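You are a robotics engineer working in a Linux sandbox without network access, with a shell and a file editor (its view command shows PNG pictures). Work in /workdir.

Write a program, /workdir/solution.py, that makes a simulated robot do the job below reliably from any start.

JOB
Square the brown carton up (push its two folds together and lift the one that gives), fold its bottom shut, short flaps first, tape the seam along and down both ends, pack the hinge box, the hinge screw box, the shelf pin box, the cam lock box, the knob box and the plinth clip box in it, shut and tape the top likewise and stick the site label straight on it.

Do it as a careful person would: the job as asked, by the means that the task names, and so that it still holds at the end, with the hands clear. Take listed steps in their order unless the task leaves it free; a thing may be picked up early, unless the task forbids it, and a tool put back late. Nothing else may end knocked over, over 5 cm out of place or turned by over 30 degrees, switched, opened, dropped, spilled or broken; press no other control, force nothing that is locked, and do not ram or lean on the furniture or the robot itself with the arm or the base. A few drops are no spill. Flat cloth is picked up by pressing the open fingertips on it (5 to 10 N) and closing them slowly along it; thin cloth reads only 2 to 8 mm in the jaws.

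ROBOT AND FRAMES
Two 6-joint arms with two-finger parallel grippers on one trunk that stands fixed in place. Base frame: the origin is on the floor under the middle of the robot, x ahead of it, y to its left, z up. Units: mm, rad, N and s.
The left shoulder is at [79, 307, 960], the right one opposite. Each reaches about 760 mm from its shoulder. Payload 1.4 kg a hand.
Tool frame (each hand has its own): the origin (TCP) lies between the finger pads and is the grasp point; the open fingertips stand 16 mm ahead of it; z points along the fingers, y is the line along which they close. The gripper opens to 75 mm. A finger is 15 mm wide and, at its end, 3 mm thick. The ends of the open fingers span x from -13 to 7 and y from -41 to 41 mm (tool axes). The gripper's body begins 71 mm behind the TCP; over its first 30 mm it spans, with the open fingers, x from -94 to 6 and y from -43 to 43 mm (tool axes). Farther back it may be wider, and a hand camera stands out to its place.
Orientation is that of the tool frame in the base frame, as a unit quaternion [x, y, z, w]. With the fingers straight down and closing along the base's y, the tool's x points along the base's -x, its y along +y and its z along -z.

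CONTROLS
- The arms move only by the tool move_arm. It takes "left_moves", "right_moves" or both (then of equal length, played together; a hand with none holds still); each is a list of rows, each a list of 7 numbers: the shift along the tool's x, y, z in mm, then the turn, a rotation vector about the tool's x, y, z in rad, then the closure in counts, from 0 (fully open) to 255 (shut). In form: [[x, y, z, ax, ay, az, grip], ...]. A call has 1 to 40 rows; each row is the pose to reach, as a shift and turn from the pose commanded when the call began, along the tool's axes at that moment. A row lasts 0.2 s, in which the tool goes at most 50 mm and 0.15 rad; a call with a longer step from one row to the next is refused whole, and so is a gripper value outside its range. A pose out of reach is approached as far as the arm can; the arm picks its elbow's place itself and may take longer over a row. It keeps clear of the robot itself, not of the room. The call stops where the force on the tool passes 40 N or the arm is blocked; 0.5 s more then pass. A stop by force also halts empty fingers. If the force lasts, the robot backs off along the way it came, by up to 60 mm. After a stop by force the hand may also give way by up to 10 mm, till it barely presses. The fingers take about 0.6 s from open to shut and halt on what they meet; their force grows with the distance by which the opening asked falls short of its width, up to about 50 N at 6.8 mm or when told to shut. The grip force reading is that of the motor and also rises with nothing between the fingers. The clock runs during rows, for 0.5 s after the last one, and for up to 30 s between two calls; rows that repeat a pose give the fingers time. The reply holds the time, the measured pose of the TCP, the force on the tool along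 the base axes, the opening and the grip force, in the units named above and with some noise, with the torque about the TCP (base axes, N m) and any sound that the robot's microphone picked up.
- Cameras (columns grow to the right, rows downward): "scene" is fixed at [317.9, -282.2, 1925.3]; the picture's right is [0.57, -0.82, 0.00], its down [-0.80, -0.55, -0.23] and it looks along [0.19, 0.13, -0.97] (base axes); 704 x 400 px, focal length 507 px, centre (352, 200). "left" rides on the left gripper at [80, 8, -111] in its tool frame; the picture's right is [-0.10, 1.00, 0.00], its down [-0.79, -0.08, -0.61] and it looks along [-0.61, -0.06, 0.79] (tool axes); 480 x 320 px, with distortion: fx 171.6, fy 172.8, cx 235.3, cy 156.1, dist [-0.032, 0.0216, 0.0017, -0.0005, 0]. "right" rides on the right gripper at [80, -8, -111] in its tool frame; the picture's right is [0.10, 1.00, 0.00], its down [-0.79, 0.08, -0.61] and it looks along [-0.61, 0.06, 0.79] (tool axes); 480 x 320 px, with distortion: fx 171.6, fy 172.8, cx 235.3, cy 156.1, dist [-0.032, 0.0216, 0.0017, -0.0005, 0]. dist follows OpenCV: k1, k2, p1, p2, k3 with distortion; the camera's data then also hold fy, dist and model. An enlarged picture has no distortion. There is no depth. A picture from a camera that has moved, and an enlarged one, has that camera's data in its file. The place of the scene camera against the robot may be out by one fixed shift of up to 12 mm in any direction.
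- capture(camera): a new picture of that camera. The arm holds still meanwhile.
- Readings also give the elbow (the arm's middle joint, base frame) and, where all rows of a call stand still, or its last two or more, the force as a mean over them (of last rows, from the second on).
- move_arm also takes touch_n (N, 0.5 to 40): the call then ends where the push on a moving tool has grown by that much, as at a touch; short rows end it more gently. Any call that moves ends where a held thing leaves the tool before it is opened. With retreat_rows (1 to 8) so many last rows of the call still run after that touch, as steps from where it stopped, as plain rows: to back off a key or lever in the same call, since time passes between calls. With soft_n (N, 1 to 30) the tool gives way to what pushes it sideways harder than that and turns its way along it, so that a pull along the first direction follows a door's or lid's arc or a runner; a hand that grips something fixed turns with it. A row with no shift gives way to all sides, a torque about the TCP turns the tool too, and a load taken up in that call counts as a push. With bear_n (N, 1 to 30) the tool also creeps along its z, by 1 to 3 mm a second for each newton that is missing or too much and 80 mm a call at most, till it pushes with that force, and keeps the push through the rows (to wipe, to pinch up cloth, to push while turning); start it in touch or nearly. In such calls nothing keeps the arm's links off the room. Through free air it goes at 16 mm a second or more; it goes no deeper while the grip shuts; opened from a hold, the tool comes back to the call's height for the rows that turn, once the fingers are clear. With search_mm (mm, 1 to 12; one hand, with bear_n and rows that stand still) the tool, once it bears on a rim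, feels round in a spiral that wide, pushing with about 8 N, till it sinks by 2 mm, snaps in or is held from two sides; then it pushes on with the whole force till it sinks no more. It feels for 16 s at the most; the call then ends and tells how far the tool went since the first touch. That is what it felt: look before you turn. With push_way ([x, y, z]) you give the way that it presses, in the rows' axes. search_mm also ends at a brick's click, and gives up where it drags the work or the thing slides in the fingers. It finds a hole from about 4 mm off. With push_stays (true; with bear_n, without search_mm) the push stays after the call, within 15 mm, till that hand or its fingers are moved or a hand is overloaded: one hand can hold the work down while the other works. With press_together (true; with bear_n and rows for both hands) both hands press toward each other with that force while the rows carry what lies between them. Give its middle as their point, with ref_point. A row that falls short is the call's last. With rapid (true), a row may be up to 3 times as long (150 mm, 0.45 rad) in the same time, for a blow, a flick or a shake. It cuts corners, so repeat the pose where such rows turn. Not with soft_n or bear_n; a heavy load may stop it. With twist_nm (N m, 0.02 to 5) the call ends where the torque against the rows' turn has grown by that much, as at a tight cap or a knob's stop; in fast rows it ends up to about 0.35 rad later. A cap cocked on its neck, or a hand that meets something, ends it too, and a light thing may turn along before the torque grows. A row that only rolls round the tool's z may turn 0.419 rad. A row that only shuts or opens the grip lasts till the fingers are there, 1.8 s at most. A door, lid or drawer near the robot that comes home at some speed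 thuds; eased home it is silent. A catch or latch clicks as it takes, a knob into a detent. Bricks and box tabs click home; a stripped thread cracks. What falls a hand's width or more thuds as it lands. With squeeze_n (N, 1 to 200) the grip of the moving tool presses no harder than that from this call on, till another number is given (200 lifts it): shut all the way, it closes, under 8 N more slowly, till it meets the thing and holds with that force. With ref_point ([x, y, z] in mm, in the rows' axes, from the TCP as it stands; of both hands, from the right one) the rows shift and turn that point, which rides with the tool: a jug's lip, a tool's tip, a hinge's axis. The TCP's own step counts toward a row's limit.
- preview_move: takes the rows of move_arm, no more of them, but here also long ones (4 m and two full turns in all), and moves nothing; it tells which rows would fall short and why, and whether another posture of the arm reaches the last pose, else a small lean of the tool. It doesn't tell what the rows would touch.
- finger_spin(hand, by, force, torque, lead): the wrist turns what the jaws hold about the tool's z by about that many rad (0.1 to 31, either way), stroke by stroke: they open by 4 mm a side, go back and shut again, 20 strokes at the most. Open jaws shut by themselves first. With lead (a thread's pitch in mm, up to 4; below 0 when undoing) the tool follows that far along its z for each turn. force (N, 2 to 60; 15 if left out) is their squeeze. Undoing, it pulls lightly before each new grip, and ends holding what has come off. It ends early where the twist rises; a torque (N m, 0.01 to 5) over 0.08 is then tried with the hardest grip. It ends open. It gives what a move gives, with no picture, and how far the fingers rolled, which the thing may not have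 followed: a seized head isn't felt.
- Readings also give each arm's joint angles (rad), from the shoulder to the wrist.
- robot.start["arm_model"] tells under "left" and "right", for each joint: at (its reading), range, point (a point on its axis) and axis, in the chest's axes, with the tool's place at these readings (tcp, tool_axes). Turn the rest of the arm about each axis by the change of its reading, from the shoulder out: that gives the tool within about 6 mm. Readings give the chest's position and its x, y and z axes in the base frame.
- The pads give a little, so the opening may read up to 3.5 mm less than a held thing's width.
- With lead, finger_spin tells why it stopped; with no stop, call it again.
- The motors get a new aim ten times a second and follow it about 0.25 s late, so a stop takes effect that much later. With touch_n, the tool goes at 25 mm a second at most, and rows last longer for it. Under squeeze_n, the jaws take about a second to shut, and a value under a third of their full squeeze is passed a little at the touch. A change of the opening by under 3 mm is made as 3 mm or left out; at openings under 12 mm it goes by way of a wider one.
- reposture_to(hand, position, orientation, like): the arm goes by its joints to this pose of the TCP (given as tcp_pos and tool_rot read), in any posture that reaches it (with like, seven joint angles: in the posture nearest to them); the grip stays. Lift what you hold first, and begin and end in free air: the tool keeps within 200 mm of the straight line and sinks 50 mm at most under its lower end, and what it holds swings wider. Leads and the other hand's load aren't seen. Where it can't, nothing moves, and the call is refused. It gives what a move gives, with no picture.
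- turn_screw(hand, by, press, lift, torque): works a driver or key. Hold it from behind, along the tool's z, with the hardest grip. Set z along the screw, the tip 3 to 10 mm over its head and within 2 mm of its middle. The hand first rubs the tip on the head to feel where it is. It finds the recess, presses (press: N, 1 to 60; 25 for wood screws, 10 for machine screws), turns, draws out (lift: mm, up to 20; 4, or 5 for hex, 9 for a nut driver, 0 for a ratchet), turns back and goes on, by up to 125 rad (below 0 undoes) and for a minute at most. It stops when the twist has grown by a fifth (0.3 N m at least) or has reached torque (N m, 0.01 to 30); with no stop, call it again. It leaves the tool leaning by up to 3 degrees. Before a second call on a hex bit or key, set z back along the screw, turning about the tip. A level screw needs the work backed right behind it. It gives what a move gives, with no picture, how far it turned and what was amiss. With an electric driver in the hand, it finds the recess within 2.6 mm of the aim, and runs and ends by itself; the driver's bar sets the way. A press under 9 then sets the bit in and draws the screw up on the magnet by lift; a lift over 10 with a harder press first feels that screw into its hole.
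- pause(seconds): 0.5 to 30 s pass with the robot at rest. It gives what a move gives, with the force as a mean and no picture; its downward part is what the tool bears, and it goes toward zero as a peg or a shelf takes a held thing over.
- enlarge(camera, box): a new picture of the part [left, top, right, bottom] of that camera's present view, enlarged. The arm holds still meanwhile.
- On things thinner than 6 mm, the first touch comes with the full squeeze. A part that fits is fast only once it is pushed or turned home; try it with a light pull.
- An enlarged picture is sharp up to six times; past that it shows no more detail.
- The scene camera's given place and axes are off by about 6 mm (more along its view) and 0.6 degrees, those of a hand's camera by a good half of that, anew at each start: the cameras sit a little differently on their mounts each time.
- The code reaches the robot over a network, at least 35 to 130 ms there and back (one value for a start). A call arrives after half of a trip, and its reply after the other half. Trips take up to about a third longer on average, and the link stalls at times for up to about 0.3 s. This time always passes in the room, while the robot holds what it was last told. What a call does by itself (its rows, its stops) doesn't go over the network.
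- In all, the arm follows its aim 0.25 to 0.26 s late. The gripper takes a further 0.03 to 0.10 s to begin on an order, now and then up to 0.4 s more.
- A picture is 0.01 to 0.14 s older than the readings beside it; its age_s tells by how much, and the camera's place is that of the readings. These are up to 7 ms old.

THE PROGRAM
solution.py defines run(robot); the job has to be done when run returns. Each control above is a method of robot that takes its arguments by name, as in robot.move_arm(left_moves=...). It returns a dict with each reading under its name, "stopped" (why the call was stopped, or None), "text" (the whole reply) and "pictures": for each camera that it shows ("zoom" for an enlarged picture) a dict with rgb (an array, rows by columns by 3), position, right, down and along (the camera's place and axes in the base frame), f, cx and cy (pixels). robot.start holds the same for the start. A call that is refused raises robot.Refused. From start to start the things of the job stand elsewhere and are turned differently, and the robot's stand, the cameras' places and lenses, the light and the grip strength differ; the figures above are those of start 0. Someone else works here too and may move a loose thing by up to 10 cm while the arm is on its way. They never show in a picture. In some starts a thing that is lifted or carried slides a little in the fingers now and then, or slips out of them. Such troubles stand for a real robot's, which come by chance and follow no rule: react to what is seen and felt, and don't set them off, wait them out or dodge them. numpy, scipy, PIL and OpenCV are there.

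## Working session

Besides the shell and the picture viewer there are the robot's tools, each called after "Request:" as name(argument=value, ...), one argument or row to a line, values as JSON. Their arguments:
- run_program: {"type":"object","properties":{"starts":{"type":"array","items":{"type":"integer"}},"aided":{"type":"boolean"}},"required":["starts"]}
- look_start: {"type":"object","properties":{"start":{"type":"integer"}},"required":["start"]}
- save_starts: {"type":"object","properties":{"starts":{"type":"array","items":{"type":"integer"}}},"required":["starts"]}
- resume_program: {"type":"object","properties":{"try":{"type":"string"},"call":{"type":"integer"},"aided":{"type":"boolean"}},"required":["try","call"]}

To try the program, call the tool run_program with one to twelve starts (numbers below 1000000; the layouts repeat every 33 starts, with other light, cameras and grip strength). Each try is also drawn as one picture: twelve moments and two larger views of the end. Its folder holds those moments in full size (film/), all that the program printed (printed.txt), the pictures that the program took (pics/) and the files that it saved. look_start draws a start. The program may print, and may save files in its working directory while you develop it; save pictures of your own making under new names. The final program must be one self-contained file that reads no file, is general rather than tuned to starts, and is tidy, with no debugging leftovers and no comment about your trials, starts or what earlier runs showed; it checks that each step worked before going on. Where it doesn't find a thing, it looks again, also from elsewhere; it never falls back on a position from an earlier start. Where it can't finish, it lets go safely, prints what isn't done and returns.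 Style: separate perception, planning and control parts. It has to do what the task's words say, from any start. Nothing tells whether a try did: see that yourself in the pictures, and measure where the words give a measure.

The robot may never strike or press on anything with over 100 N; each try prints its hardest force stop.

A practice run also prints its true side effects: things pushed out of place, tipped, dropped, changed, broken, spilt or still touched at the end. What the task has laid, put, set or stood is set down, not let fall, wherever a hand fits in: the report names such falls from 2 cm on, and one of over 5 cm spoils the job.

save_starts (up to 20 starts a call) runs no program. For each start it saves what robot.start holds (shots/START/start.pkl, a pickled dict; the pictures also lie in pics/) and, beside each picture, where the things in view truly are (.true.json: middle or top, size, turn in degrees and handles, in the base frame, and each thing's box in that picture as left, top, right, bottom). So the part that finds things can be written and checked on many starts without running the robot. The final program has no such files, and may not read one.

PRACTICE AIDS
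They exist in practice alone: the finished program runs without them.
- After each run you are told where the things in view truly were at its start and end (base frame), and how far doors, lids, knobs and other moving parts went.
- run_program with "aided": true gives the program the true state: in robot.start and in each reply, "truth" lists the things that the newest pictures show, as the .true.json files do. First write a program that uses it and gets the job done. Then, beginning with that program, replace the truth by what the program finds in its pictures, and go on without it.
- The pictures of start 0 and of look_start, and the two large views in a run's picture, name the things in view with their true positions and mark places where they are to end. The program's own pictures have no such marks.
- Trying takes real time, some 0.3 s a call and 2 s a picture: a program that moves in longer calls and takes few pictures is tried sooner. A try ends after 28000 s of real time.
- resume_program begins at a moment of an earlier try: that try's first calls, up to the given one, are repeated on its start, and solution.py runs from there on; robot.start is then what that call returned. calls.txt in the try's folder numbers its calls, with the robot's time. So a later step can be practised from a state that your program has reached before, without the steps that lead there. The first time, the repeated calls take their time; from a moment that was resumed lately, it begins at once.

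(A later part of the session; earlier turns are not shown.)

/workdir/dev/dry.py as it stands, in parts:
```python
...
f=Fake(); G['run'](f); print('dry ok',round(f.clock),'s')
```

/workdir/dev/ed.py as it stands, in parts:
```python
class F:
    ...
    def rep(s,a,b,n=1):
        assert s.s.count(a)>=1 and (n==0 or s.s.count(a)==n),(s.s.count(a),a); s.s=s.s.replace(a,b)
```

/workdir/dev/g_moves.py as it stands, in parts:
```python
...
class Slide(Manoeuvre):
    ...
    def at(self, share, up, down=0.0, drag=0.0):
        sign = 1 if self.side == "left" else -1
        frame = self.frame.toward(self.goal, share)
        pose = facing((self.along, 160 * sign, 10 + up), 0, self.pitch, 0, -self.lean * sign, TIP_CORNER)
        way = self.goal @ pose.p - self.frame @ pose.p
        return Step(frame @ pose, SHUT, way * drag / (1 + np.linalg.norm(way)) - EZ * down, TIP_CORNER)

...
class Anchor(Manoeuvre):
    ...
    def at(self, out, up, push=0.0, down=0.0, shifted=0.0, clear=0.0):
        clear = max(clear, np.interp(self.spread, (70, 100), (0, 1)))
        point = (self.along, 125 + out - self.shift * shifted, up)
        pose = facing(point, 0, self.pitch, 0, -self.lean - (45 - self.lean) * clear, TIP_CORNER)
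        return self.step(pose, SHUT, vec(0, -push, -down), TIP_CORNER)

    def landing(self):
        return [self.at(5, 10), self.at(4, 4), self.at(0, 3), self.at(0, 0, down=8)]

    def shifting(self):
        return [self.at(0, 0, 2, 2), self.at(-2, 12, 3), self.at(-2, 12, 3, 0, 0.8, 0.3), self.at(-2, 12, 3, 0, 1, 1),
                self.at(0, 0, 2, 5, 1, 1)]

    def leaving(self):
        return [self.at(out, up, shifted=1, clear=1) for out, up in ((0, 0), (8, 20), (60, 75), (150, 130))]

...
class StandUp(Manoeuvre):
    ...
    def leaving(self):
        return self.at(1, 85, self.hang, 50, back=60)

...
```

```bash
cd /workdir/dev && wc -l [a-z]_*.py && grep -n "class Anchor" -A75 g_moves.py && grep -n "class Manoeuvre" -A45 g_moves.py
```

```text
   129 a_geometry.py
   138 b_arm.py
   158 c_space.py
   218 d_vision.py
   385 e_things.py
    94 f_calibration.py
   575 g_moves.py
   280 h_planner.py
   176 m_rig.py
   178 n_lookout.py
   528 p_skills.py
    86 z_job.py
  2945 total
95:class Anchor(Manoeuvre):
96-    """The shut left hand on the table beside the left fold; later it shifts the carton and leans clear of it."""
97-
98-    side, choices = "left", dict(pitch=(85, 75, 65, 55), lean=(22, 32, 42))
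99-
100-    def at(self, out, up, push=0.0, down=0.0, shifted=0.0, clear=0.0):
101-        clear = max(clear, np.interp(self.spread, (70, 100), (0, 1)))
102-        point = (self.along, 125 + out - self.shift * shifted, up)
103-        pose = facing(point, 0, self.pitch, 0, -self.lean - (45 - self.lean) * clear, TIP_CORNER)
104-        return self.step(pose, SHUT, vec(0, -push, -down), TIP_CORNER)
105-
106-    def landing(self):
107-        return [self.at(5, 10), self.at(4, 4), self.at(0, 3), self.at(0, 0, down=8)]
108-
109-    def shifting(self):
110-        return [self.at(0, 0, 2, 2), self.at(-2, 12, 3), self.at(-2, 12, 3, 0, 0.8, 0.3), self.at(-2, 12, 3, 0, 1, 1),
111-                self.at(0, 0, 2, 5, 1, 1)]
112-
113-    def leaving(self):
114-        return [self.at(out, up, shifted=1, clear=1) for out, up in ((0, 0), (8, 20), (60, 75), (150, 130))]
115-
116-    def outline(self):
117-        return [self.at(10, 50), self.at(5, 8), self.at(0, 8, shifted=1, clear=1), *self.leaving()[1:]]
118-
119-
120-class Fork(Manoeuvre):
121-    """The open right hand on the right fold: one pad pushes it, and the other finger keeps the top wall down."""
122-
123-    choices = dict(pitch=(88, 80, 72, 64, 56))
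124-    LEAN = 14.0
125-    PAD_END = vec(7, -OPEN / 2, 16)
126-    drop = FULL_DROP = OPEN * sin(LEAN)
127-
128-    @staticmethod
129-    def force(spread):
130-        """Sideways and upward: the push toward the other fold that bends the walls at this angle."""
131-        torque = np.interp(spread, (30, 45), (560, 450))
132-        return vec(240 + 170 * cos(spread), -170 * sin(spread)) * torque / (170 * 240 * sin(spread))
133-
134-    def at(self, y, z, push=0.0, lift=0.0):
135-        pose = facing((self.along - 7, y, z), 0, self.pitch, 0, self.LEAN, self.PAD_END)
136-        return self.step(pose, OPEN, vec(0, push, lift), self.PAD_END)
137-
138-    def on(self, spread, effort=1.0, shifted=0.0, off=0.0, down=0.0):
139-        push, lift = self.force(spread) * effort
140-        y = -123 - 170 * cos(spread) + self.drop * min(sin(self.LEAN), cos(spread) / sin(spread)) - self.shift * shifted
141-        return self.at(y - min(off, 15), 6 + 170 * sin(spread) - self.drop + off, push, lift - down)
142-
143-    def seated(self, tool, spread):
144-        """The same manoeuvre for a fingertip that has come to sit this far below the fold."""
145-        height = (self.frame.inv() @ tool @ self.PAD_END)[2]
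146-        return self.varied(drop=np.clip(6 + 170 * sin(spread) - height, 0, self.FULL_DROP))
147-
148-    def entry(self):
149-        if self.spread < Carton.STILL_FLAT / DEG:
150-            return [self.at(-306, 60), self.at(-306, 8)]
151-        return [self.on(self.spread, 0, off=off) for off in (50, 8)]
152-
153-    def outline(self):
154-        return [*self.entry(), self.on(max(self.spread, 45)), self.on(75), self.on(75, shifted=1),
155-                self.on(145, shifted=1), self.on(85, 0, 1, 50)]
156-
157-
158-class StandUp(Manoeuvre):
159-    """Hooks the lying carton's upper flap, pinches it, carries the carton to a goal and tips it onto its far end.
160-
161-    The frame and the goal lie on the edge that it tips over.
162-    """
163-
164-    choices = dict(hook=(30, 35, 40, 45), hang=(80, 75, 70, 65), roll=(90, -90))
165-
166-    def at(self, share, tilt, pitch, opening, slack=0.0, up=0.0, back=0.0):
167-        edge = self.frame.toward(self.goal, share).moved(EZ * up)
168-        flap_end = edge @ tilted((0, 0, 0), EY, tilt) @ tilted((-self.length, 0, 174), EY, pitch - tilt)
169-        return Step(flap_end @ facing((22 - back, 0, slack), 0, 0, self.roll), opening)
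170-
19:class Manoeuvre:
20-    """The steps of one hand in a frame. Its choices, each listed best first, are made to suit the room."""
21-
22-    side, choices = "right", {}
23-
24-    def __init__(self, frame, **given):
25-        self.frame, self.ease = frame, 0.0
26-        vars(self).update(given)
27-
28-    def varied(self, **changes):
29-        return type(self)(**{**vars(self), **changes})
30-
31-    def step(self, pose, opening, force=NO_FORCE, part=TIP):
32-        return Step(self.frame @ pose, opening, self.frame.R @ force, part)
33-
34-    def load(self):
35-        return Load()
36-
37-    def outline(self):
38-        """Enough of its steps to judge the room that it needs; the first is where it begins."""
39-        raise NotImplementedError
40-
41-    def reaches(self):
42-        """More steps that have to be within reach."""
43-        return []
44-
45-    def balls(self, arm):
46-        """Balls that cover the arm all through its outline."""
47-        return np.vstack([arm_balls(arm, arm.joints(step.pose), np.vstack([hand_balls(step.opening), self.load().balls]))
48-                          for step in self.outline()])
49-
50-    def suited(self, arms, obstacles):
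51-        """The same manoeuvre with its open choices made and its ease rated."""
52-        free = {name: values for name, values in self.choices.items() if name not in vars(self)}
53-
54-        def variant(ranks):
55-            return self.varied(**{name: free[name][rank] for name, rank in zip(free, ranks)})
56-
57-        def ease_of(ranks):
58-            trial = variant(ranks)
59-            arm = arms[trial.side]
60-            return min([ease(arm, trial.outline(), obstacles, trial.load()),
61-                        *(arm.room(step.pose) / (12 * DEG) for step in trial.reaches())])
62-
63-        options = itertools.product(*(range(len(values)) for values in free.values()))
64-        best, found = choose(options, ease_of, lambda ranks: 0.06 * sum(ranks))
```

```bash
cd /workdir/dev && cat dry.py && cat build.py && cat l.sh m.sh && cat ed.py
```

```text
# dry.py: run /workdir/solution.py against an ideal robot (no physics)
import pickle,sys,os,numpy as np
os.chdir('/tmp'); G={}; import re; src=open('/workdir/solution.py').read(); i=src.index('    def approach(self, thing'); src=src[:i]+re.sub(r'if [^\n]*\.gap [^\n]*:','if 0:',src[i:]); src=src.replace('if not 7 < flat - self.span() < 32','if 0').replace('if self.span() < 380','if 0').replace('TIP_CORNER)[2] > 10','TIP_CORNER)[2] > 1000'); exec(compile(src,'/workdir/solution.py','exec'),G)
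Pose,Rotation,SIDES=G['Pose'],G['Rotation'],G['SIDES']
class Fake:
    class Refused(Exception): pass
    def __init__(s):
        s.start=pickle.load(open(f'/workdir/shots/{sys.argv[1] if len(sys.argv)>1 else 7}/start.pkl','rb')); s.pics=s.start['pictures']; s.clock=0
        s.P={h:Pose(s.start[h+'_tcp_pos'],Rotation.from_quat(s.start[h+'_tool_rot']).as_matrix()) for h in SIDES}; s.g={h:0 for h in SIDES}
        if G['RESUME']:
            H=G['loads'](G['RESUME'][0])[1].rig.hands; s.P={h:H[h].told for h in SIDES}; s.g={h:255-H[h].opening*3.4 for h in SIDES}
        s.start.update(s.r())
    def r(s):
        d=dict(stopped=None,text='clock heard: rip',clock=s.clock)
        for h in SIDES: d.update({h+'_tcp_pos':s.P[h].p,h+'_tool_rot':Rotation.from_matrix(s.P[h].R).as_quat(),h+'_contact_force':[0,0,0],h+'_moment':[0,0,0],h+'_finger_gap':75*(1-s.g[h]/255)})
        return d
    def move_arm(s,**k):
        for h in SIDES:
            if h+'_moves' in k:
                P=[Pose()]+[Pose(r[:3],G['spun'](r[3:6])) for r in k[h+'_moves']]; g=np.max([a.gap(b) for a,b in zip(P,P[1:])],0); assert g[0]<50 and g[1]<.15,g
                r=k[h+'_moves'][-1]; s.P[h]=s.P[h]@P[-1]; s.g[h]=r[6]; n=len(k[h+'_moves'])
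        s.clock+=n*.2+.6; return s.r()
    def reposture_to(s,hand,position,orientation): s.P[hand]=Pose(position,Rotation.from_quat(orientation).as_matrix()); return s.r()
    def pause(s,seconds): return s.r()
    def capture(s,camera): return dict(pictures=s.pics,text='clock')
    def enlarge(s,camera,box): return dict(pictures={'zoom':s.pics[camera]},text='clock')
G['DRY']=True; G['Hand'].holds=lambda s,t:True; G['Lookout'].hold_on_gun=lambda s,g:g
def survey(s):
    w=G['loads'](open('/workdir/dev/layouts.pkl','rb').read())[int(sys.argv[1])]; w.boxes.sort(key=lambda b: [k[0] for k in G['Box'].KINDS].index(b.name))
    for a,b in zip((s.world.carton,s.world.gun,s.world.label,s.world.card,*s.world.boxes),(w.carton,w.gun,w.label,w.card,*w.boxes)): a.place=b.place
    s.world.edge=round(w.edge/50-.3)*50
    for h in (s.rig.right,s.rig.left): s.step_aside(h)
    s.world.surveyed=True
G['Lookout'].survey=survey; G['Lookout'].boxes_moved=lambda s:False; G['Lookout'].find=lambda *a,**k: None
G['log']=lambda *a: print(*[f'{x:.2f}' if isinstance(x,float) else x for x in a]) if str(a[0]).strip().startswith(('??','plan','TROUBLE','GAVE')) else None
f=Fake(); G['run'](f); print('dry ok',round(f.clock),'s')
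import sys,glob
# usage: build.py exp.py [checkpoint.pkl]   |  build.py final
parts=sorted(glob.glob('/workdir/dev/[a-z]_*.py'))
src=''.join(open(p).read() for p in parts)
if sys.argv[1]=='final':
    src=''.join(l for l in src.splitlines(True) if not l.rstrip().endswith('# dev'))
else:
    src+=open('/workdir/dev/devtools.py').read()+'\nRESUME = %r\n'%([open(a,'rb').read() for a in sys.argv[2:]],)+open(sys.argv[1]).read()
compile(src,'solution.py','exec')
open('/workdir/solution.py','w').write(src)
#!/bin/bash
cd /workdir; N=$(ls -d runs/* | tail -1 | cut -d_ -f1); for R in ${N}_*; do echo "## $R"; grep -v "${1:-^$}" $R/log.txt | tail -${2:-200} | cut -c1-210; tail -4 $R/printed.txt; done
#!/bin/bash
# m.sh start pattern [cols] [scale] [run]
cd /workdir; R=$(ls -d runs/${5:-*}_start$1 | tail -1); python3 montage.py /tmp/m.png ${3:-4} ${4:-0.5} $(eval ls $R/$2)
class F:
    def __init__(s,n): s.n='/workdir/dev/'+n; s.s=open(s.n).read()
    def __enter__(s): return s
    def __exit__(s,t,*a):
        if t is None: open(s.n,'w').write(s.s)
    def sub(s,a,b,new):
        i=s.s.index(a); j=s.s.index(b,i) if b else len(s.s); s.s=s.s[:i]+new+s.s[j:]
    def rep(s,a,b,n=1):
        assert s.s.count(a)>=1 and (n==0 or s.s.count(a)==n),(s.s.count(a),a); s.s=s.s.replace(a,b)
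```

```bash
cd /workdir/dev && cat p_skills.py z_job.py
```

```text
# ======================================================================================
# Control: the steps of the job
# ======================================================================================

class Skill:
    """What all steps of the job have in common."""

    def __init__(self, job):
        self.job, self.rig, self.world, self.eyes, self.planner = job, job.rig, job.world, job.eyes, job.planner
        self.carton, self.gun, self.left, self.right = job.world.carton, job.world.gun, job.rig.left, job.rig.right

    def approach(self, thing, *manoeuvres, among_boxes=False):
        """Go to where the manoeuvres begin, look at the thing once more and shift them to match."""
        before, middle = thing.place, thing.corners().mean(0)
        log('plan', *map(dm, manoeuvres))  # dev
        if min(manoeuvre.ease for manoeuvre in manoeuvres) < 0:
            raise Trouble(f"the hands have no room to work on the {thing.name}")
        first, second = (self.rig.hands[side] for side in (manoeuvres[0].side, other(manoeuvres[0].side)))
        if not second.busy:
            self.eyes.give_way(second, middle, manoeuvres[0].balls(first.arm))
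        for manoeuvre in manoeuvres:
            self.rig.travel(self.rig.hands[manoeuvre.side], manoeuvre.outline()[0], self.world.blocks())
        stood = [hand.aim for hand in self.rig.hands.values()]
        self.eyes.find(thing)
        shift, angle = before.gap(thing.place)
        if shift > 12 or angle > 6 * DEG or stood != [hand.aim for hand in self.rig.hands.values()]:
            raise Trouble(f"the {thing.name} is not where it was")
        if among_boxes and self.eyes.boxes_moved():
            raise Trouble("a box is not where it was")
        return [each.varied(frame=thing.place @ before.inv() @ each.frame) for each in manoeuvres]

    def together(self, plans, speed, steps_of):
        self.rig.move(speed, settle=2, **{plan.side: steps_of(plan) for plan in plans})

    def look_at_carton(self, spread_doubt=1.0, flap_doubt=3.0, **expected):
        """Locate the carton, whose spread and flaps may differ by so many degrees from what is expected."""
        vars(self.carton).update(expected, doubt=np.append(spread_doubt, np.broadcast_to(flap_doubt, 4)) * DEG)
        self.eyes.find(self.carton)
        self.carton.doubt = np.minimum(self.carton.doubt, 3 * DEG)
        carton_truth()  # dev

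    def pinch(self, hand, step, squeeze, way_back):
        """Shut the fingers on a flap."""
        self.rig.move(20, settle=4, squeeze_n=squeeze, **{hand.side: step})
        if not 1.5 < hand.gap < 7:
            self.rig.move(100, **{hand.side: [40.0, 40.0, *way_back]})
            raise Trouble("the fingers missed the flap")

    def pick(self, thing, grasp, up):
        """Take hold of a thing and lift it; returns the grasp as it was made."""
        grasp, = self.approach(thing, grasp)
        hand = self.rig.hands[grasp.side]
        self.rig.move(100, settle=1, **{hand.side: grasp.at(0, grasp.opening)})
        self.rig.move(15, settle=4, squeeze_n=thing.SQUEEZE, **{hand.side: grasp.at(0, SHUT)})
        if not hand.holds(thing):
            self.rig.move(**{hand.side: [grasp.opening] * 3 + grasp.outline()[:1]})
            raise Trouble(f"the fingers did not close on the {thing.name} as they should")
        thing.taken_from, thing.loose = thing.home, False
        hand.take(thing, grasp)
        self.rig.move(70, **{hand.side: grasp.at(up, SHUT)})
        st('lifted', [hand.side])  # dev
        if not hand.holds(thing):
            raise Trouble(f"the {thing.name} slipped out of the fingers")
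        return grasp

    def put(self, thing, grasp):
        """From above the grasp's frame: set the thing down there, rise and see that it lies there."""
        hand = self.rig.hands[grasp.side]
        self.rig.move(70, settle=2, **{hand.side: grasp.at(-1, SHUT)})
        hand.set_free()
        thing.loose, thing.place = True, grasp.frame
        self.rig.move(**{hand.side: [grasp.at(0, SHUT), *[grasp.opening] * 3, grasp.outline()[0]]})
        self.eyes.find(thing)

    def bring(self, thing, grasp):
        self.rig.travel(self.rig.hands[grasp.side], grasp.at(grasp.rise, SHUT), self.world.blocks())
        self.put(thing, grasp)

    def recover(self, hands):
        """After a trouble: stop pushing, back off, and put what is still held back where it was taken."""
        for hand in hands:
            if hand.thing and not hand.holds(hand.thing):
                hand.thing.loose, hand.thing.place = True, hand.place_of_load(self.world.height)
                hand.set_free()
        self.rig.stop_pushing(hands)
        for hand in hands:
            if not hand.thing:
                self.rig.let_go(hand)
        for hand in hands * 2:
            if hand.thing:
                with contextlib.suppress(Trouble):
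                    self.bring(hand.thing, hand.grasp)

    def give_up(self):
        """Let go of everything; what can't be put back is lowered till it rests on something."""
        self.recover([self.left, self.right])
        for hand in self.left, self.right:
            if hand.thing:
                with contextlib.suppress(Trouble):
                    drop = hand.at.p[2] - self.world.height - 25
                    self.rig.move(25, touch_n=12, **{hand.side: hand.at.moved(-EZ * drop)})
                self.rig.let_go(hand)


class Squarer(Skill):
    """Opens the flat carton into a square tube."""

    def __init__(self, job):
        super().__init__(job)
        self.height, self.push, self.good_enough = 8.5, 18.0, Planner.GOOD

    def square(self):
        while self.carton.spread < Carton.STILL_FLAT and self.make_room():
            pass
        anchor, fork, _ = self.planner.squaring()
        fork, anchor = self.approach(self.carton, fork, anchor, among_boxes=True)
        self.rig.move(80, left=anchor.landing(), right=fork.entry())
        if self.carton.spread < Carton.STILL_FLAT:
            self.pop(anchor, fork)
        self.overbend(anchor, fork)
        self.look_at_carton(15)
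        if self.carton.spread < 82 * DEG:
            raise Trouble("the carton springs back")

    def look_again(self):
        """After a trouble the carton may stand open by any angle."""
        self.carton.doubt = vec(10, 1, 1, 1, 1) * DEG
        self.carton.other_states = [self.carton.opened(spread * DEG, 0) for spread in (2, 20, 40, 65, 90)]
        self.eyes.find(self.carton)
        self.carton.doubt = np.minimum(self.carton.doubt, 2 * DEG)

    def make_room(self):
        """Move the gun and the flat carton if the hands need it; True if the carton should be judged again."""
        gun_place, carton_place = self.planner.making_room(self.good_enough)
        if gun_place:
            self.job.taper.lay_gun(gun_place)
        if carton_place:
            self.slide(carton_place)
        self.good_enough /= 3
        return carton_place and self.good_enough > 0.04

    def slide(self, goal):
        plans = self.approach(self.carton, *self.planner.sliding(goal))
        self.together(plans, 60, lambda plan: [plan.at(0, 0), plan.at(0, 0, 6)])
        self.together(plans, 60, lambda plan: [plan.at(0, 0, 6, 1.7), plan.at(1, 0, 6, 2.3)])
        self.together(plans, 60, lambda plan: [plan.at(1, 0, 6), plan.at(1, 0), plan.at(1, 50)])
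        self.look_at_carton(1, 0.5, place=goal)

    def bend(self, anchor, fork, spreads, **state):
        pushes = [max(0.0, fork.force(spread)[0] - 1.5) for spread in spreads]
        self.rig.move(80, settle=2, left=[anchor.at(0, 0, push, 8, **state) for push in pushes],
                      right=[fork.on(spread, shifted=state.get("shifted", 0), down=1) for spread in spreads])

    def pop(self, anchor, fork):
        """Push the two folds together and lift the right one; what is felt sets the next attempt."""
        _, y, z = self.meet_fold(fork)
        self.rig.move(60, left=anchor.at(0, 0, 7, 9), right=fork.at(y, z, 9))
        flat = self.span()
        log('   flat', flat, fork.frame.inv() @ self.right.at @ Fork.PAD_END, fork.frame.inv() @ self.left.at @ TIP_CORNER)  # dev
        if flat > 385:
            self.rig.move(60, settle=5, left=[anchor.at(0, 0, push - 1, 10) for push in (9, self.push)],
                          right=[fork.at(y, z + 24, push, 0.5 - push / 18) for push in (9, self.push)])
        if self.span() < 380:
            self.height -= 1.5
            raise Trouble("a finger slipped over the fold")
        self.bend(anchor, fork, (20, 28, 36, 45))
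        log('   span', flat - self.span())  # dev
        if not 7 < flat - self.span() < 32:
            self.height, self.push = self.height + 0.9, min(self.push + 4, 26)
            raise Trouble("the carton did not open")
        vars(self.carton).update(vars(self.carton.opened(40 * DEG, 0)))

    def span(self):
        return np.linalg.norm(self.right.at @ Fork.PAD_END - self.left.at @ TIP_CORNER)

    def meet_fold(self, fork):
        """Feel for the table, then bring the fingertip against the end of the fold; returns where it is."""
        def tip_after(*points):
            self.rig.move(40, settle=2, right=[fork.at(*point) for point in points])
            return fork.frame.inv() @ self.right.at @ Fork.PAD_END

        wanted = tip_after((-306, 8), (-306, -3, 0, -3))[2] + self.height
        aimed = 2 * wanted - tip_after((-306, wanted), (-297, wanted))[2]
        return tip_after((-280, aimed))

    def overbend(self, anchor, fork):
        """Bend the walls well past square, since they spring back."""
        spread = max(75.0, self.carton.spread / DEG)
        self.bend(anchor, fork, np.linspace(self.carton.spread / DEG, spread, 5))
        fork = fork.seated(self.right.at, spread)
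        vars(self.carton).update(vars(self.carton.opened(88 * DEG, fork.shift)))
        self.rig.move(60, left=anchor.shifting(), right=[fork.on(spread, 0.8, share, down=1) for share in (0, 0, 0.8, 1, 1)])
        self.bend(anchor, fork, (90, 100, 108), shifted=1, clear=1)
        fork = fork.seated(self.right.at, 108)
        self.rig.move(150, left=[anchor.at(0, 0, 0, 5, 1, 1), *anchor.leaving()], right=fork.on(108, 0.4, 1, down=6))
        self.rig.move(80, settle=30, right=[fork.on(each, 0.4, 1, down=5) for each in (115, 123, 131, 139)])
        self.rig.move(80, right=[fork.on(each, 0, 1, off) for each, off in ((135, 0), (120, 0), (105, 2), (90, 8), (85, 50))])


class Turner(Skill):
    """Stands the carton up and lays it down."""

    def stand_up(self):
        if not self.carton.lying:
            return
        plan, = self.approach(self.carton, self.planner.standing_up(self.carton), among_boxes=True)
        self.carton.other_states = [self.carton.supposed(lying=False, place=plan.frame.stepped(plan.landing))]
        self.rig.move(100, right=plan.entry() + plan.hooking())
        self.pinch(self.right, plan.pinch(), 25, plan.hooking()[::-1] + plan.entry()[::-1])
        self.expect(self.carton.supposed(lying=False, place=plan.goal.stepped(plan.landing)))
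        self.rig.move(120, settle=3, right=plan.carrying())
        self.rig.move(35, settle=2, right=plan.tipping())
        self.rig.move(80, right=plan.leaving())
        self.look_at_carton(8, 10)
        if self.carton.lying:
            raise Trouble("the carton did not stand up")

    def lay_down(self):
        if self.carton.lying:
            return
        plans = self.approach(self.carton, *self.planner.laying_down(), among_boxes=True)
        self.together(plans, 40, lambda plan: [plan.at(0, 0, off=12), plan.at(0, 0, off=-2), plan.at(0, 0, push=6)])
        self.expect(self.carton.laid_down(plans[0].goal))
        self.together(plans, 100, lambda plan: plan.lifting(6))
        st('hang'); peek()  # dev
        self.together(plans, 80, lambda plan: plan.lowering(6))
        self.together(plans, 80, lambda plan: [plan.at(1, 90), plan.at(1, 90, off=40)])
        self.look_at_carton(2, 5)
        if not self.carton.lying:
            raise Trouble("the carton did not lie down")

    def expect(self, state):
        """The carton should get into this state, but it may stay as it is."""
        vars(self.carton).update(vars(state), other_states=(self.carton.supposed(),))

    def straighten(self):
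        """Draw the standing carton back to its work place if it has strayed from there."""
        drag = self.planner.dragging()
        if drag and drag.ease > 0.2:
            drag, = self.approach(self.carton, drag)
            hand, goal = self.rig.hands[drag.side], drag.at(1, 0, SHUT).pose
            self.rig.move(100, **{hand.side: drag.at(0, 0, 45)})
            self.pinch(hand, drag.at(0, 0, SHUT), 35, drag.outline()[:1])
            self.rig.move(40, 0.2, settle=2, **{hand.side: goal})
            self.rig.move(40, 0.2, settle=2, **{hand.side: goal @ hand.at.inv() @ goal})
            self.carton.place = drag.goal @ drag.frame.inv() @ self.carton.place
            self.rig.move(120, **{hand.side: [goal, 45.0, 45.0, drag.outline()[-1]]})
            self.look_at_carton(3, 5)


class Folder(Skill):
    """Folds the flaps of the end that faces up, the short ones first."""

    def look_again(self):
        """After a trouble, long flaps that nothing holds have sprung up, and any flap may be partly bent."""
        doubt = vec(6, 20, 20, 15, 15) * DEG
        sprung = np.minimum(self.carton.flaps, vec(90, 90, 51, 51) * DEG)
        vars(self.carton).update(doubt=doubt, other_states=(self.carton.supposed(flaps=sprung, doubt=doubt),))
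        self.eyes.find(self.carton)
        self.carton.doubt = np.minimum(doubt, 3 * DEG)

    def plan(self, kind, flap, **given):
        return self.planner.suit(kind(self.carton.crease(flap), **given), self.carton)

    def bend_short_flaps(self):
        right, left = self.approach(self.carton, self.plan(RightFlap, Carton.RIGHT), self.plan(LeftFlap, Carton.LEFT))
        straddle = self.plan(Straddle, Carton.RIGHT, inward=1)
        log('plan', dm(straddle))  # dev
        self.rig.move(100, left=left.backing(), right=right.entry())
        self.pinch(self.right, right.on(0, 0, SHUT), 25, right.entry()[:1])
        self.rig.move(60, 0.4, right=right.bending())
        self.rig.move(60, settle=3, right=right.pushing())
        st('right flap'); peek()  # dev
        self.rig.move(80, right=[*right.leaving(), *straddle.entry(), straddle.bracing()])
        st('braced'); peek()  # dev
        self.rig.move(100, left=left.rising())
        rows = left.folding()
        self.rig.move(60, settle=3, left=[left.at(*row) for row in rows], right=[straddle.bracing(row[2]) for row in rows])
        st('left flap'); peek()  # dev
        self.rig.move(100, left=left.leaving(), right=straddle.bracing())
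        if not self.carton.other_end_shut:
            self.rig.move(30, settle=5, right=[straddle.at(*row) for row in Straddle.SQUEEZING[3:]])
            st('squeezed', ['right']); peek()  # dev
        self.rig.move(100, right=[straddle.at(*row) for row in Straddle.LEAVING])
< truncated lines 287-330 >
....move(100, left=[20.0, 20.0, flap.outline()[-1]])
        self.carton.flaps[[Carton.RIGHT, Carton.FAR]] = 84 * DEG, 40 * DEG
        self.look_at_carton(3, (3, 3, 10, 10))

    def shut(self):
        """Bring both long flaps down; the left hand stays pressing them."""
        if self.carton.flaps[2:].min() > 72 * DEG:
            press, = self.approach(self.carton, Press(self.carton.top()))
            self.rig.move(100, settle=1, left=press.outline())
        else:
            clasp, press = self.clasp(), Press(self.carton.top())
            self.rig.travel(self.left, press.at(40), self.world.blocks())
            self.rig.move(100, settle=1, left=press.outline()[1:], right=[clasp.at(0, force, 45) for force in (19, 0)])
            self.rig.move(right=clasp.at(60, 0, 45))
        self.left.busy, self.right.busy = True, False
        st('pressed', ['left']); log('   press', press.frame.inv() @ self.left.at @ TIP_CORNER); peek()  # dev
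        if (press.frame.inv() @ self.left.at @ TIP_CORNER)[2] > 10:
            raise Trouble("the long flaps do not lie flat")

    def clasp(self):
        """The right hand takes both long flaps down and holds them flat; the left one helps if they stand high."""
        clasp = self.planner.suit(Clasp(self.carton.top()), self.carton)
        if self.carton.flaps[2:].min() > 46 * DEG:
            clasp, = self.approach(self.carton, clasp)
            self.rig.move(60, right=[clasp.at(*row) for row in ((48, 0), (30, 6), (17, 12))])
        else:
            clasp = self.hand_over(*self.approach(self.carton, clasp, self.long_flap(NearFlap, Carton.NEAR)))
        self.rig.move(60, settle=1, right=clasp.at(0, 19, 45))
        st('flat')  # dev
        self.right.busy = True
        escapes = (90, 90, 45, 90), (90, 90, 90, 45), (90, 90, 45, 45)
        self.carton.other_states = [self.carton.supposed(flaps=vec(*angles) * DEG) for angles in escapes]
        self.look_at_carton(3, 2, flaps=np.full(4, math.pi / 2))
        if self.carton.flaps[2:].min() < 72 * DEG:
            raise Trouble("a long flap got away")
        return clasp

    def hand_over(self, clasp, flap):
        """The left hand folds the near flap and lets go when the right hand bears on both long flaps."""
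        self.take_flap(flap)
        self.rig.move(80, left=flap.bending(flap.start, flap.end))
        self.left.busy, self.carton.flaps[Carton.NEAR] = True, flap.end * DEG
        self.look_at_carton(3, 2)
        clasp, self.left.busy = clasp.varied(frame=self.carton.top()), False
        self.rig.travel(self.right, clasp.at(100), self.world.blocks())
        self.rig.move(60, settle=2, right=[clasp.at(*row) for row in ((48, 0), (32, 6), (17, 8))])
        st('clasp'); peek()  # dev
        self.rig.move(100, left=[flap.at(flap.end), 20.0, flap.outline()[-1]], right=clasp.at(17, 14))
        return clasp


class Taper(Skill):
    """Handles the tape gun."""

    def lay_gun(self, goal):
        carry = self.pick(self.gun, self.planner.carrying_gun(goal), 18).laying()
        self.rig.move(80, right=carry.at(18, SHUT))
        self.put(self.gun, carry)

    def park_gun(self):
        self.lay_gun(self.planner.gun_parking())

    def return_gun(self):
        self.lay_gun(self.planner.gun_return())
        shift, angle = self.gun.place.gap(self.gun.home)
        if shift > 43 or angle > 26 * DEG:
            raise Trouble("the tape gun does not lie as it was found")

    def tape(self):
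        hold, stroke = self.job.persist(self.start_strip, functools.partial(self.eyes.find, self.gun), 5)
        steady = self.planner.steadying(stroke.varied(frame=self.carton.top()), self.carton)
        log('plan', dm(steady))  # dev
        stroke = self.lead(stroke, Stroke.FIRST_CORNER, Stroke.FIRST_HALF[0])
        stroke, first_laid = self.roll(stroke, Stroke.FIRST_HALF, -EZ * Stroke.TOP_PUSH)
        self.rig.move(120, settle=1, left=steady.entry())
        stroke, second_laid = self.roll(stroke, Stroke.SECOND_HALF, -EZ * Stroke.TOP_PUSH)
        stroke = self.lead(stroke, Stroke.LAST_CORNER, Stroke.SINKING[0])
        stroke, end_laid = self.roll(stroke, Stroke.SINKING, -EY * Stroke.WALL_PUSH)
        self.rig.move(60, right=[stroke.at(*row) for row in Stroke.CUTTING])
        self.rig.move(100, right=[stroke.at(*row) for row in Stroke.LEAVING])
        self.rig.move(120, left=[steady.at(0), steady.at(60)])
        self.left.busy = False
        self.bring(self.gun, hold)
        if not (first_laid and second_laid and end_laid):
            raise Trouble("the strip of tape has a gap")

    def start_strip(self):
        """Take the gun and tape the right wall; returns the gun's grasp and the stroke."""
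        hold = self.pick(self.gun, self.planner.holding_gun(self.gun.place), GunHold.rise)
        stroke, = self.approach(self.carton, self.planner.taping(hold.grasp()))
        stroke = self.planner.taping(self.eyes.hold_on_gun(stroke.grasp))
        if stroke.ease < 0:
            raise Trouble("the tape gun has slid in the fingers")
        self.rig.move(60, right=[stroke.outline()[0], stroke.at(*Stroke.RISING[0])])
        stroke, laid = self.roll(stroke, Stroke.RISING, EY * Stroke.WALL_PUSH)
        if not laid:
            raise Trouble("the tape did not stick")
        return hold, stroke

    def lead(self, stroke, rows, landing):
        """Take the roller round a corner; returns the stroke suited to how the gun then sits in the fingers."""
        self.rig.move(60, settle=1, right=[self.right.at, *(stroke.at(*row) for row in rows)])
        stroke = stroke.varied(grasp=self.eyes.hold_on_gun(stroke.grasp))
        self.rig.move(60, right=[stroke.at(*rows[-1]), stroke.at(*landing)])
        return stroke

    def roll(self, stroke, rows, force):
        """Roll along a face, trimming the aim of the soft arm.

        Returns the stroke shifted to where the face was felt, and whether tape was heard to run out unbroken.
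        """
        way, trim = force / np.linalg.norm(force), np.zeros(3)
        self.rig.heard.clear()
        for row in rows:
            self.rig.move(60, right=stroke.at(*row, force, trim))
            error = stroke.roller(self.right.at) - (0, *row[:2])
            log('   roller', row, 'arms', round(Obstacles(World.STAND[:1], self.left.balls()).gaps(self.right.balls()[:-14]).min()), round(Obstacles(World.STAND[:1], self.left.balls()).gaps(self.right.balls()[-14:]).min()), I(error), 'trim', I(trim), 'push', stroke.frame.R.T @ self.right.push(stroke.grasp.inv() @ Gun.ROLLER))  # dev
            stroke = stroke.varied(frame=stroke.frame.stepped(way * np.clip(error @ way, -8, 4)))
            trim = trim - 0.5 * (error - way * (error @ way))
        return stroke, "rip" in self.rig.heard and "snap" not in self.rig.heard


class Packer(Skill):
    """Puts the boxes into the carton."""

    def pack(self):
        for _ in range(4 * len(self.world.boxes)):
            if not self.world.loose_boxes():
                return
            self.job.persist(self.pack_next, self.eyes.boxes_moved)
        raise Trouble("a box cannot be brought within the right hand's reach")

    def pack_next(self):
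        """Stow the next box, or bring it to a place from which it can be stowed."""
        grasp, *laying = self.planner.next_box()
        if laying:
            hand, idle = self.rig.hands[grasp.side], self.rig.hands[other(grasp.side)]
            self.eyes.give_way(idle, laying[0].frame.p, np.vstack([each.balls(hand.arm) for each in (grasp, *laying)]))
            self.pick(grasp.box, grasp, grasp.rise)
            self.bring(grasp.box, *laying)
        else:
            self.stow(self.pick(grasp.box, grasp, grasp.rise))

    def stow(self, grasp):
        box, opening = grasp.box, grasp.box.width + 6
        stow, = self.job.persist(lambda: self.approach(self.carton, self.planner.stowing(grasp)))
        self.rig.move(120, right=stow.at(45, SHUT))
        self.rig.move(50, settle=1, right=stow.at(-3, SHUT))
        st('down', ['right']); log('   off', stow.frame.R.T @ (self.right.at.p - stow.at(0, SHUT).pose.p))  # dev
        if not self.right.holds(box) or self.right.at.gap(stow.at(0, SHUT).pose)[0] > 16:
            self.rig.move(120, right=[stow.at(45, SHUT), stow.above(SHUT)])
            raise Trouble(f"the {box.name} did not get down to its place in the carton")
        self.right.set_free()
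        box.place = stow.frame @ stow.slot
        self.carton.contents += (box,)
        self.rig.move(120, right=[stow.at(0, SHUT), *[opening] * 3, stow.at(45, opening), stow.above(opening)])
        view = self.eyes.view("right"); cv2.imwrite(f'peek_{self.rig.robot.n:04d}.jpg', overlay(view, self.carton.contents)); t = self.rig.robot.truth.get(box.name)  # dev
        log('   missing', box.missing_from(view), 'slot', I(box.place.p), round(box.place.yaw / DEG), t and (t['centre'], t['yaw'], t.get('tilt')))  # dev


class Labeller(Skill):
    """Sticks the label on the shut carton."""

    def stick(self):
        label = self.world.label
        if not label.loose:
            return
        grasp, laying = self.planner.labelling()
        hand = self.rig.hands[grasp.side]
        self.pick(label, grasp, grasp.rise)
        laying = self.lined_up(*self.approach(self.carton, laying))
        self.rig.move(40, settle=1, **{hand.side: [laying.outline()[0], *laying.lowering()]})
        hand.set_free()
        st('laid', [hand.side]); peek(laying.frame.p + (0, 0, 75), 100)  # dev
        self.rig.move(40, **{hand.side: [12.0] * 3 + laying.leaving()})

    def lined_up(self, laying):
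        """The manoeuvre, shifted and turned by as much as the label is seen to hang off its course."""
        self.rig.hands[laying.side].load = Load()
        expected = laying.frame.stepped(laying.hover())
        hanging = self.world.label.hanging(expected, laying.pitch)
        self.eyes.watch(self.rig.hands[other(laying.side)], hanging.corners().mean(0), distance=250, slope=42, bearing=90)
        self.eyes.find(hanging)
        self.world.label.place = laying.frame
        return laying.varied(frame=expected @ hanging.place.inv() @ laying.frame)

    def smooth(self):
        label = self.world.label
        self.eyes.find(label)
        dab, = self.approach(self.carton, self.planner.dabbing())
        self.rig.move(90, right=[*dab.dabs(), dab.outline()[0]])
        self.eyes.watch(self.right, dab.frame.p)
        self.eyes.find(self.carton)
        self.eyes.find(label)
        corners = self.carton.top().inv() @ label.corners()
        askew = abs(wrap(label.place.yaw - self.carton.place.yaw - math.pi / 2, math.pi))
        log('   label', I(corners.mean(0)), askew / DEG, {k: v for k, v in self.rig.robot.truth.get('site label', {}).items() if k != 'box'})  # dev
        if askew > 5 * DEG or np.any(np.abs(corners[:, :2]) > (Carton.HALF_WIDTH + 2, Carton.HALF_LENGTH)):
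            print(f"Not done well: the label is {askew / DEG:.0f} degrees askew or reaches over an edge.")


# ======================================================================================
# The job
# ======================================================================================

class Job:
    """Does the steps in their order, each until it has worked."""

    def __init__(self, robot):
        self.rig, self.world = Rig(robot), World()
        self.eyes = Lookout(self.rig, self.world)
        self.planner = Planner({side: hand.arm for side, hand in self.rig.hands.items()}, self.world)
        self.equip()

    def equip(self):
        self.squarer, self.turner, self.taper = Squarer(self), Turner(self), Taper(self)
        self.folder, self.packer, self.labeller = Folder(self), Packer(self), Labeller(self)

    def persist(self, step, look_again=None, attempts=4):
        """Do a step; after a trouble let go, look again and have another go."""
        hands = [hand for hand in self.rig.hands.values() if not hand.busy]
        for left in reversed(range(attempts)):
            try:
                return step()
            except Trouble as trouble:
                log('TROUBLE', self.rig.robot.n, trouble); peek()  # dev
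                Skill(self).recover(hands)
                if not left or any(hand.thing and not hand.holds(hand.thing) for hand in self.rig.hands.values()):
                    raise
                print(f"Trying again, since {trouble}.")
                if look_again:
                    look_again()

    def seal(self):
        self.folder.shut()
        self.taper.tape()

    def withdraw(self):
        for hand in self.rig.hands.values():
            self.eyes.step_aside(hand)

    def steps(self):
        """For each step: what it is for, the step, how to look again after a trouble, and how often to try."""
        turner, folder, taper = self.turner, self.folder, self.taper
        carton, gun, label = (functools.partial(self.eyes.find, thing)
                              for thing in (self.world.carton, self.world.gun, self.world.label))

        def closing(end):
            steps = turner.straighten, folder.bend_short_flaps, folder.tuck_left_flap, folder.crease_far_flap
            return [*((f"fold the {end}", step, folder.look_again, 3) for step in (*steps, turner.straighten)),
                    (f"tape the {end}", self.seal, folder.look_again, 4)]

        return [("find the things", self.eyes.survey, None, 2),
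                ("square the carton up", self.squarer.square, self.squarer.look_again, 7),
                ("stand the carton up", turner.stand_up, carton, 4),
                ("lay the tape gun ready", taper.park_gun, gun, 4),
                *closing("bottom"),
                *(("turn the carton over", step, carton, 4) for step in (turner.lay_down, turner.stand_up, turner.straighten)),
                ("pack the boxes", self.packer.pack, None, 1),
                *closing("top"),
                ("put the tape gun back", taper.return_gun, gun, 4),
                ("stick the label on", self.labeller.stick, label, 3),
                ("smooth the label down", self.labeller.smooth, carton, 3),
                ("take the hands away", self.withdraw, None, 2)]

    def run(self):
        steps = self.steps()
        for done, (_, *step) in enumerate(steps):
            if not dev_step(self, done, step[0]): continue  # dev
            try:
                self.persist(*step)
            except Exception as trouble:
                log('GAVE UP', self.rig.robot.n, trouble if isinstance(trouble, Trouble) else traceback.format_exc())  # dev
                with contextlib.suppress(Trouble):
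                    Skill(self).give_up()
                    self.withdraw()
                undone = dict.fromkeys(purpose for purpose, *_ in steps[done:])
                print(f"Stopped, since {trouble}. Not done: {', '.join(undone)}.")
                return
        print("The carton is packed, taped and labelled.")


def run(robot):
    return begin(robot).run()  # dev
    Job(robot).run()
```

```bash
cd /workdir/dev && python3 - <<'E'
from ed import F
with F('g_moves.py') as f:
    f.rep("""        return [self.at(10, 50), self.at(5, 8), self.at(0, 8, shifted=1, clear=1), *self.leaving()[1:]]
""","""        return [self.at(10, 50), self.at(5, 8), self.at(0, 8, shifted=1, clear=1), *self.leaving()[1:]]

    def reaches(self):
        return self.landing() + self.shifting()
""")
E
export OMP_NUM_THREADS=1; python3 build.py exp/a.py; (timeout 280 python3 dry.py 0 > /tmp/d0.txt 2>&1 &) ; timeout 280 python3 dry.py 14 > /tmp/d14.txt 2>&1; sleep 5; grep -h "TROUBLE\|dry ok\|Anchor\|GAVE" /tmp/d0.txt /tmp/d14.txt | cut -c1-200
```

```text
plan Fork(64) 1.00 Anchor(55 22) 0.97
dry ok 779 s
plan Fork(72) 1.00 Anchor(55 22) 0.85
dry ok 785 s
```

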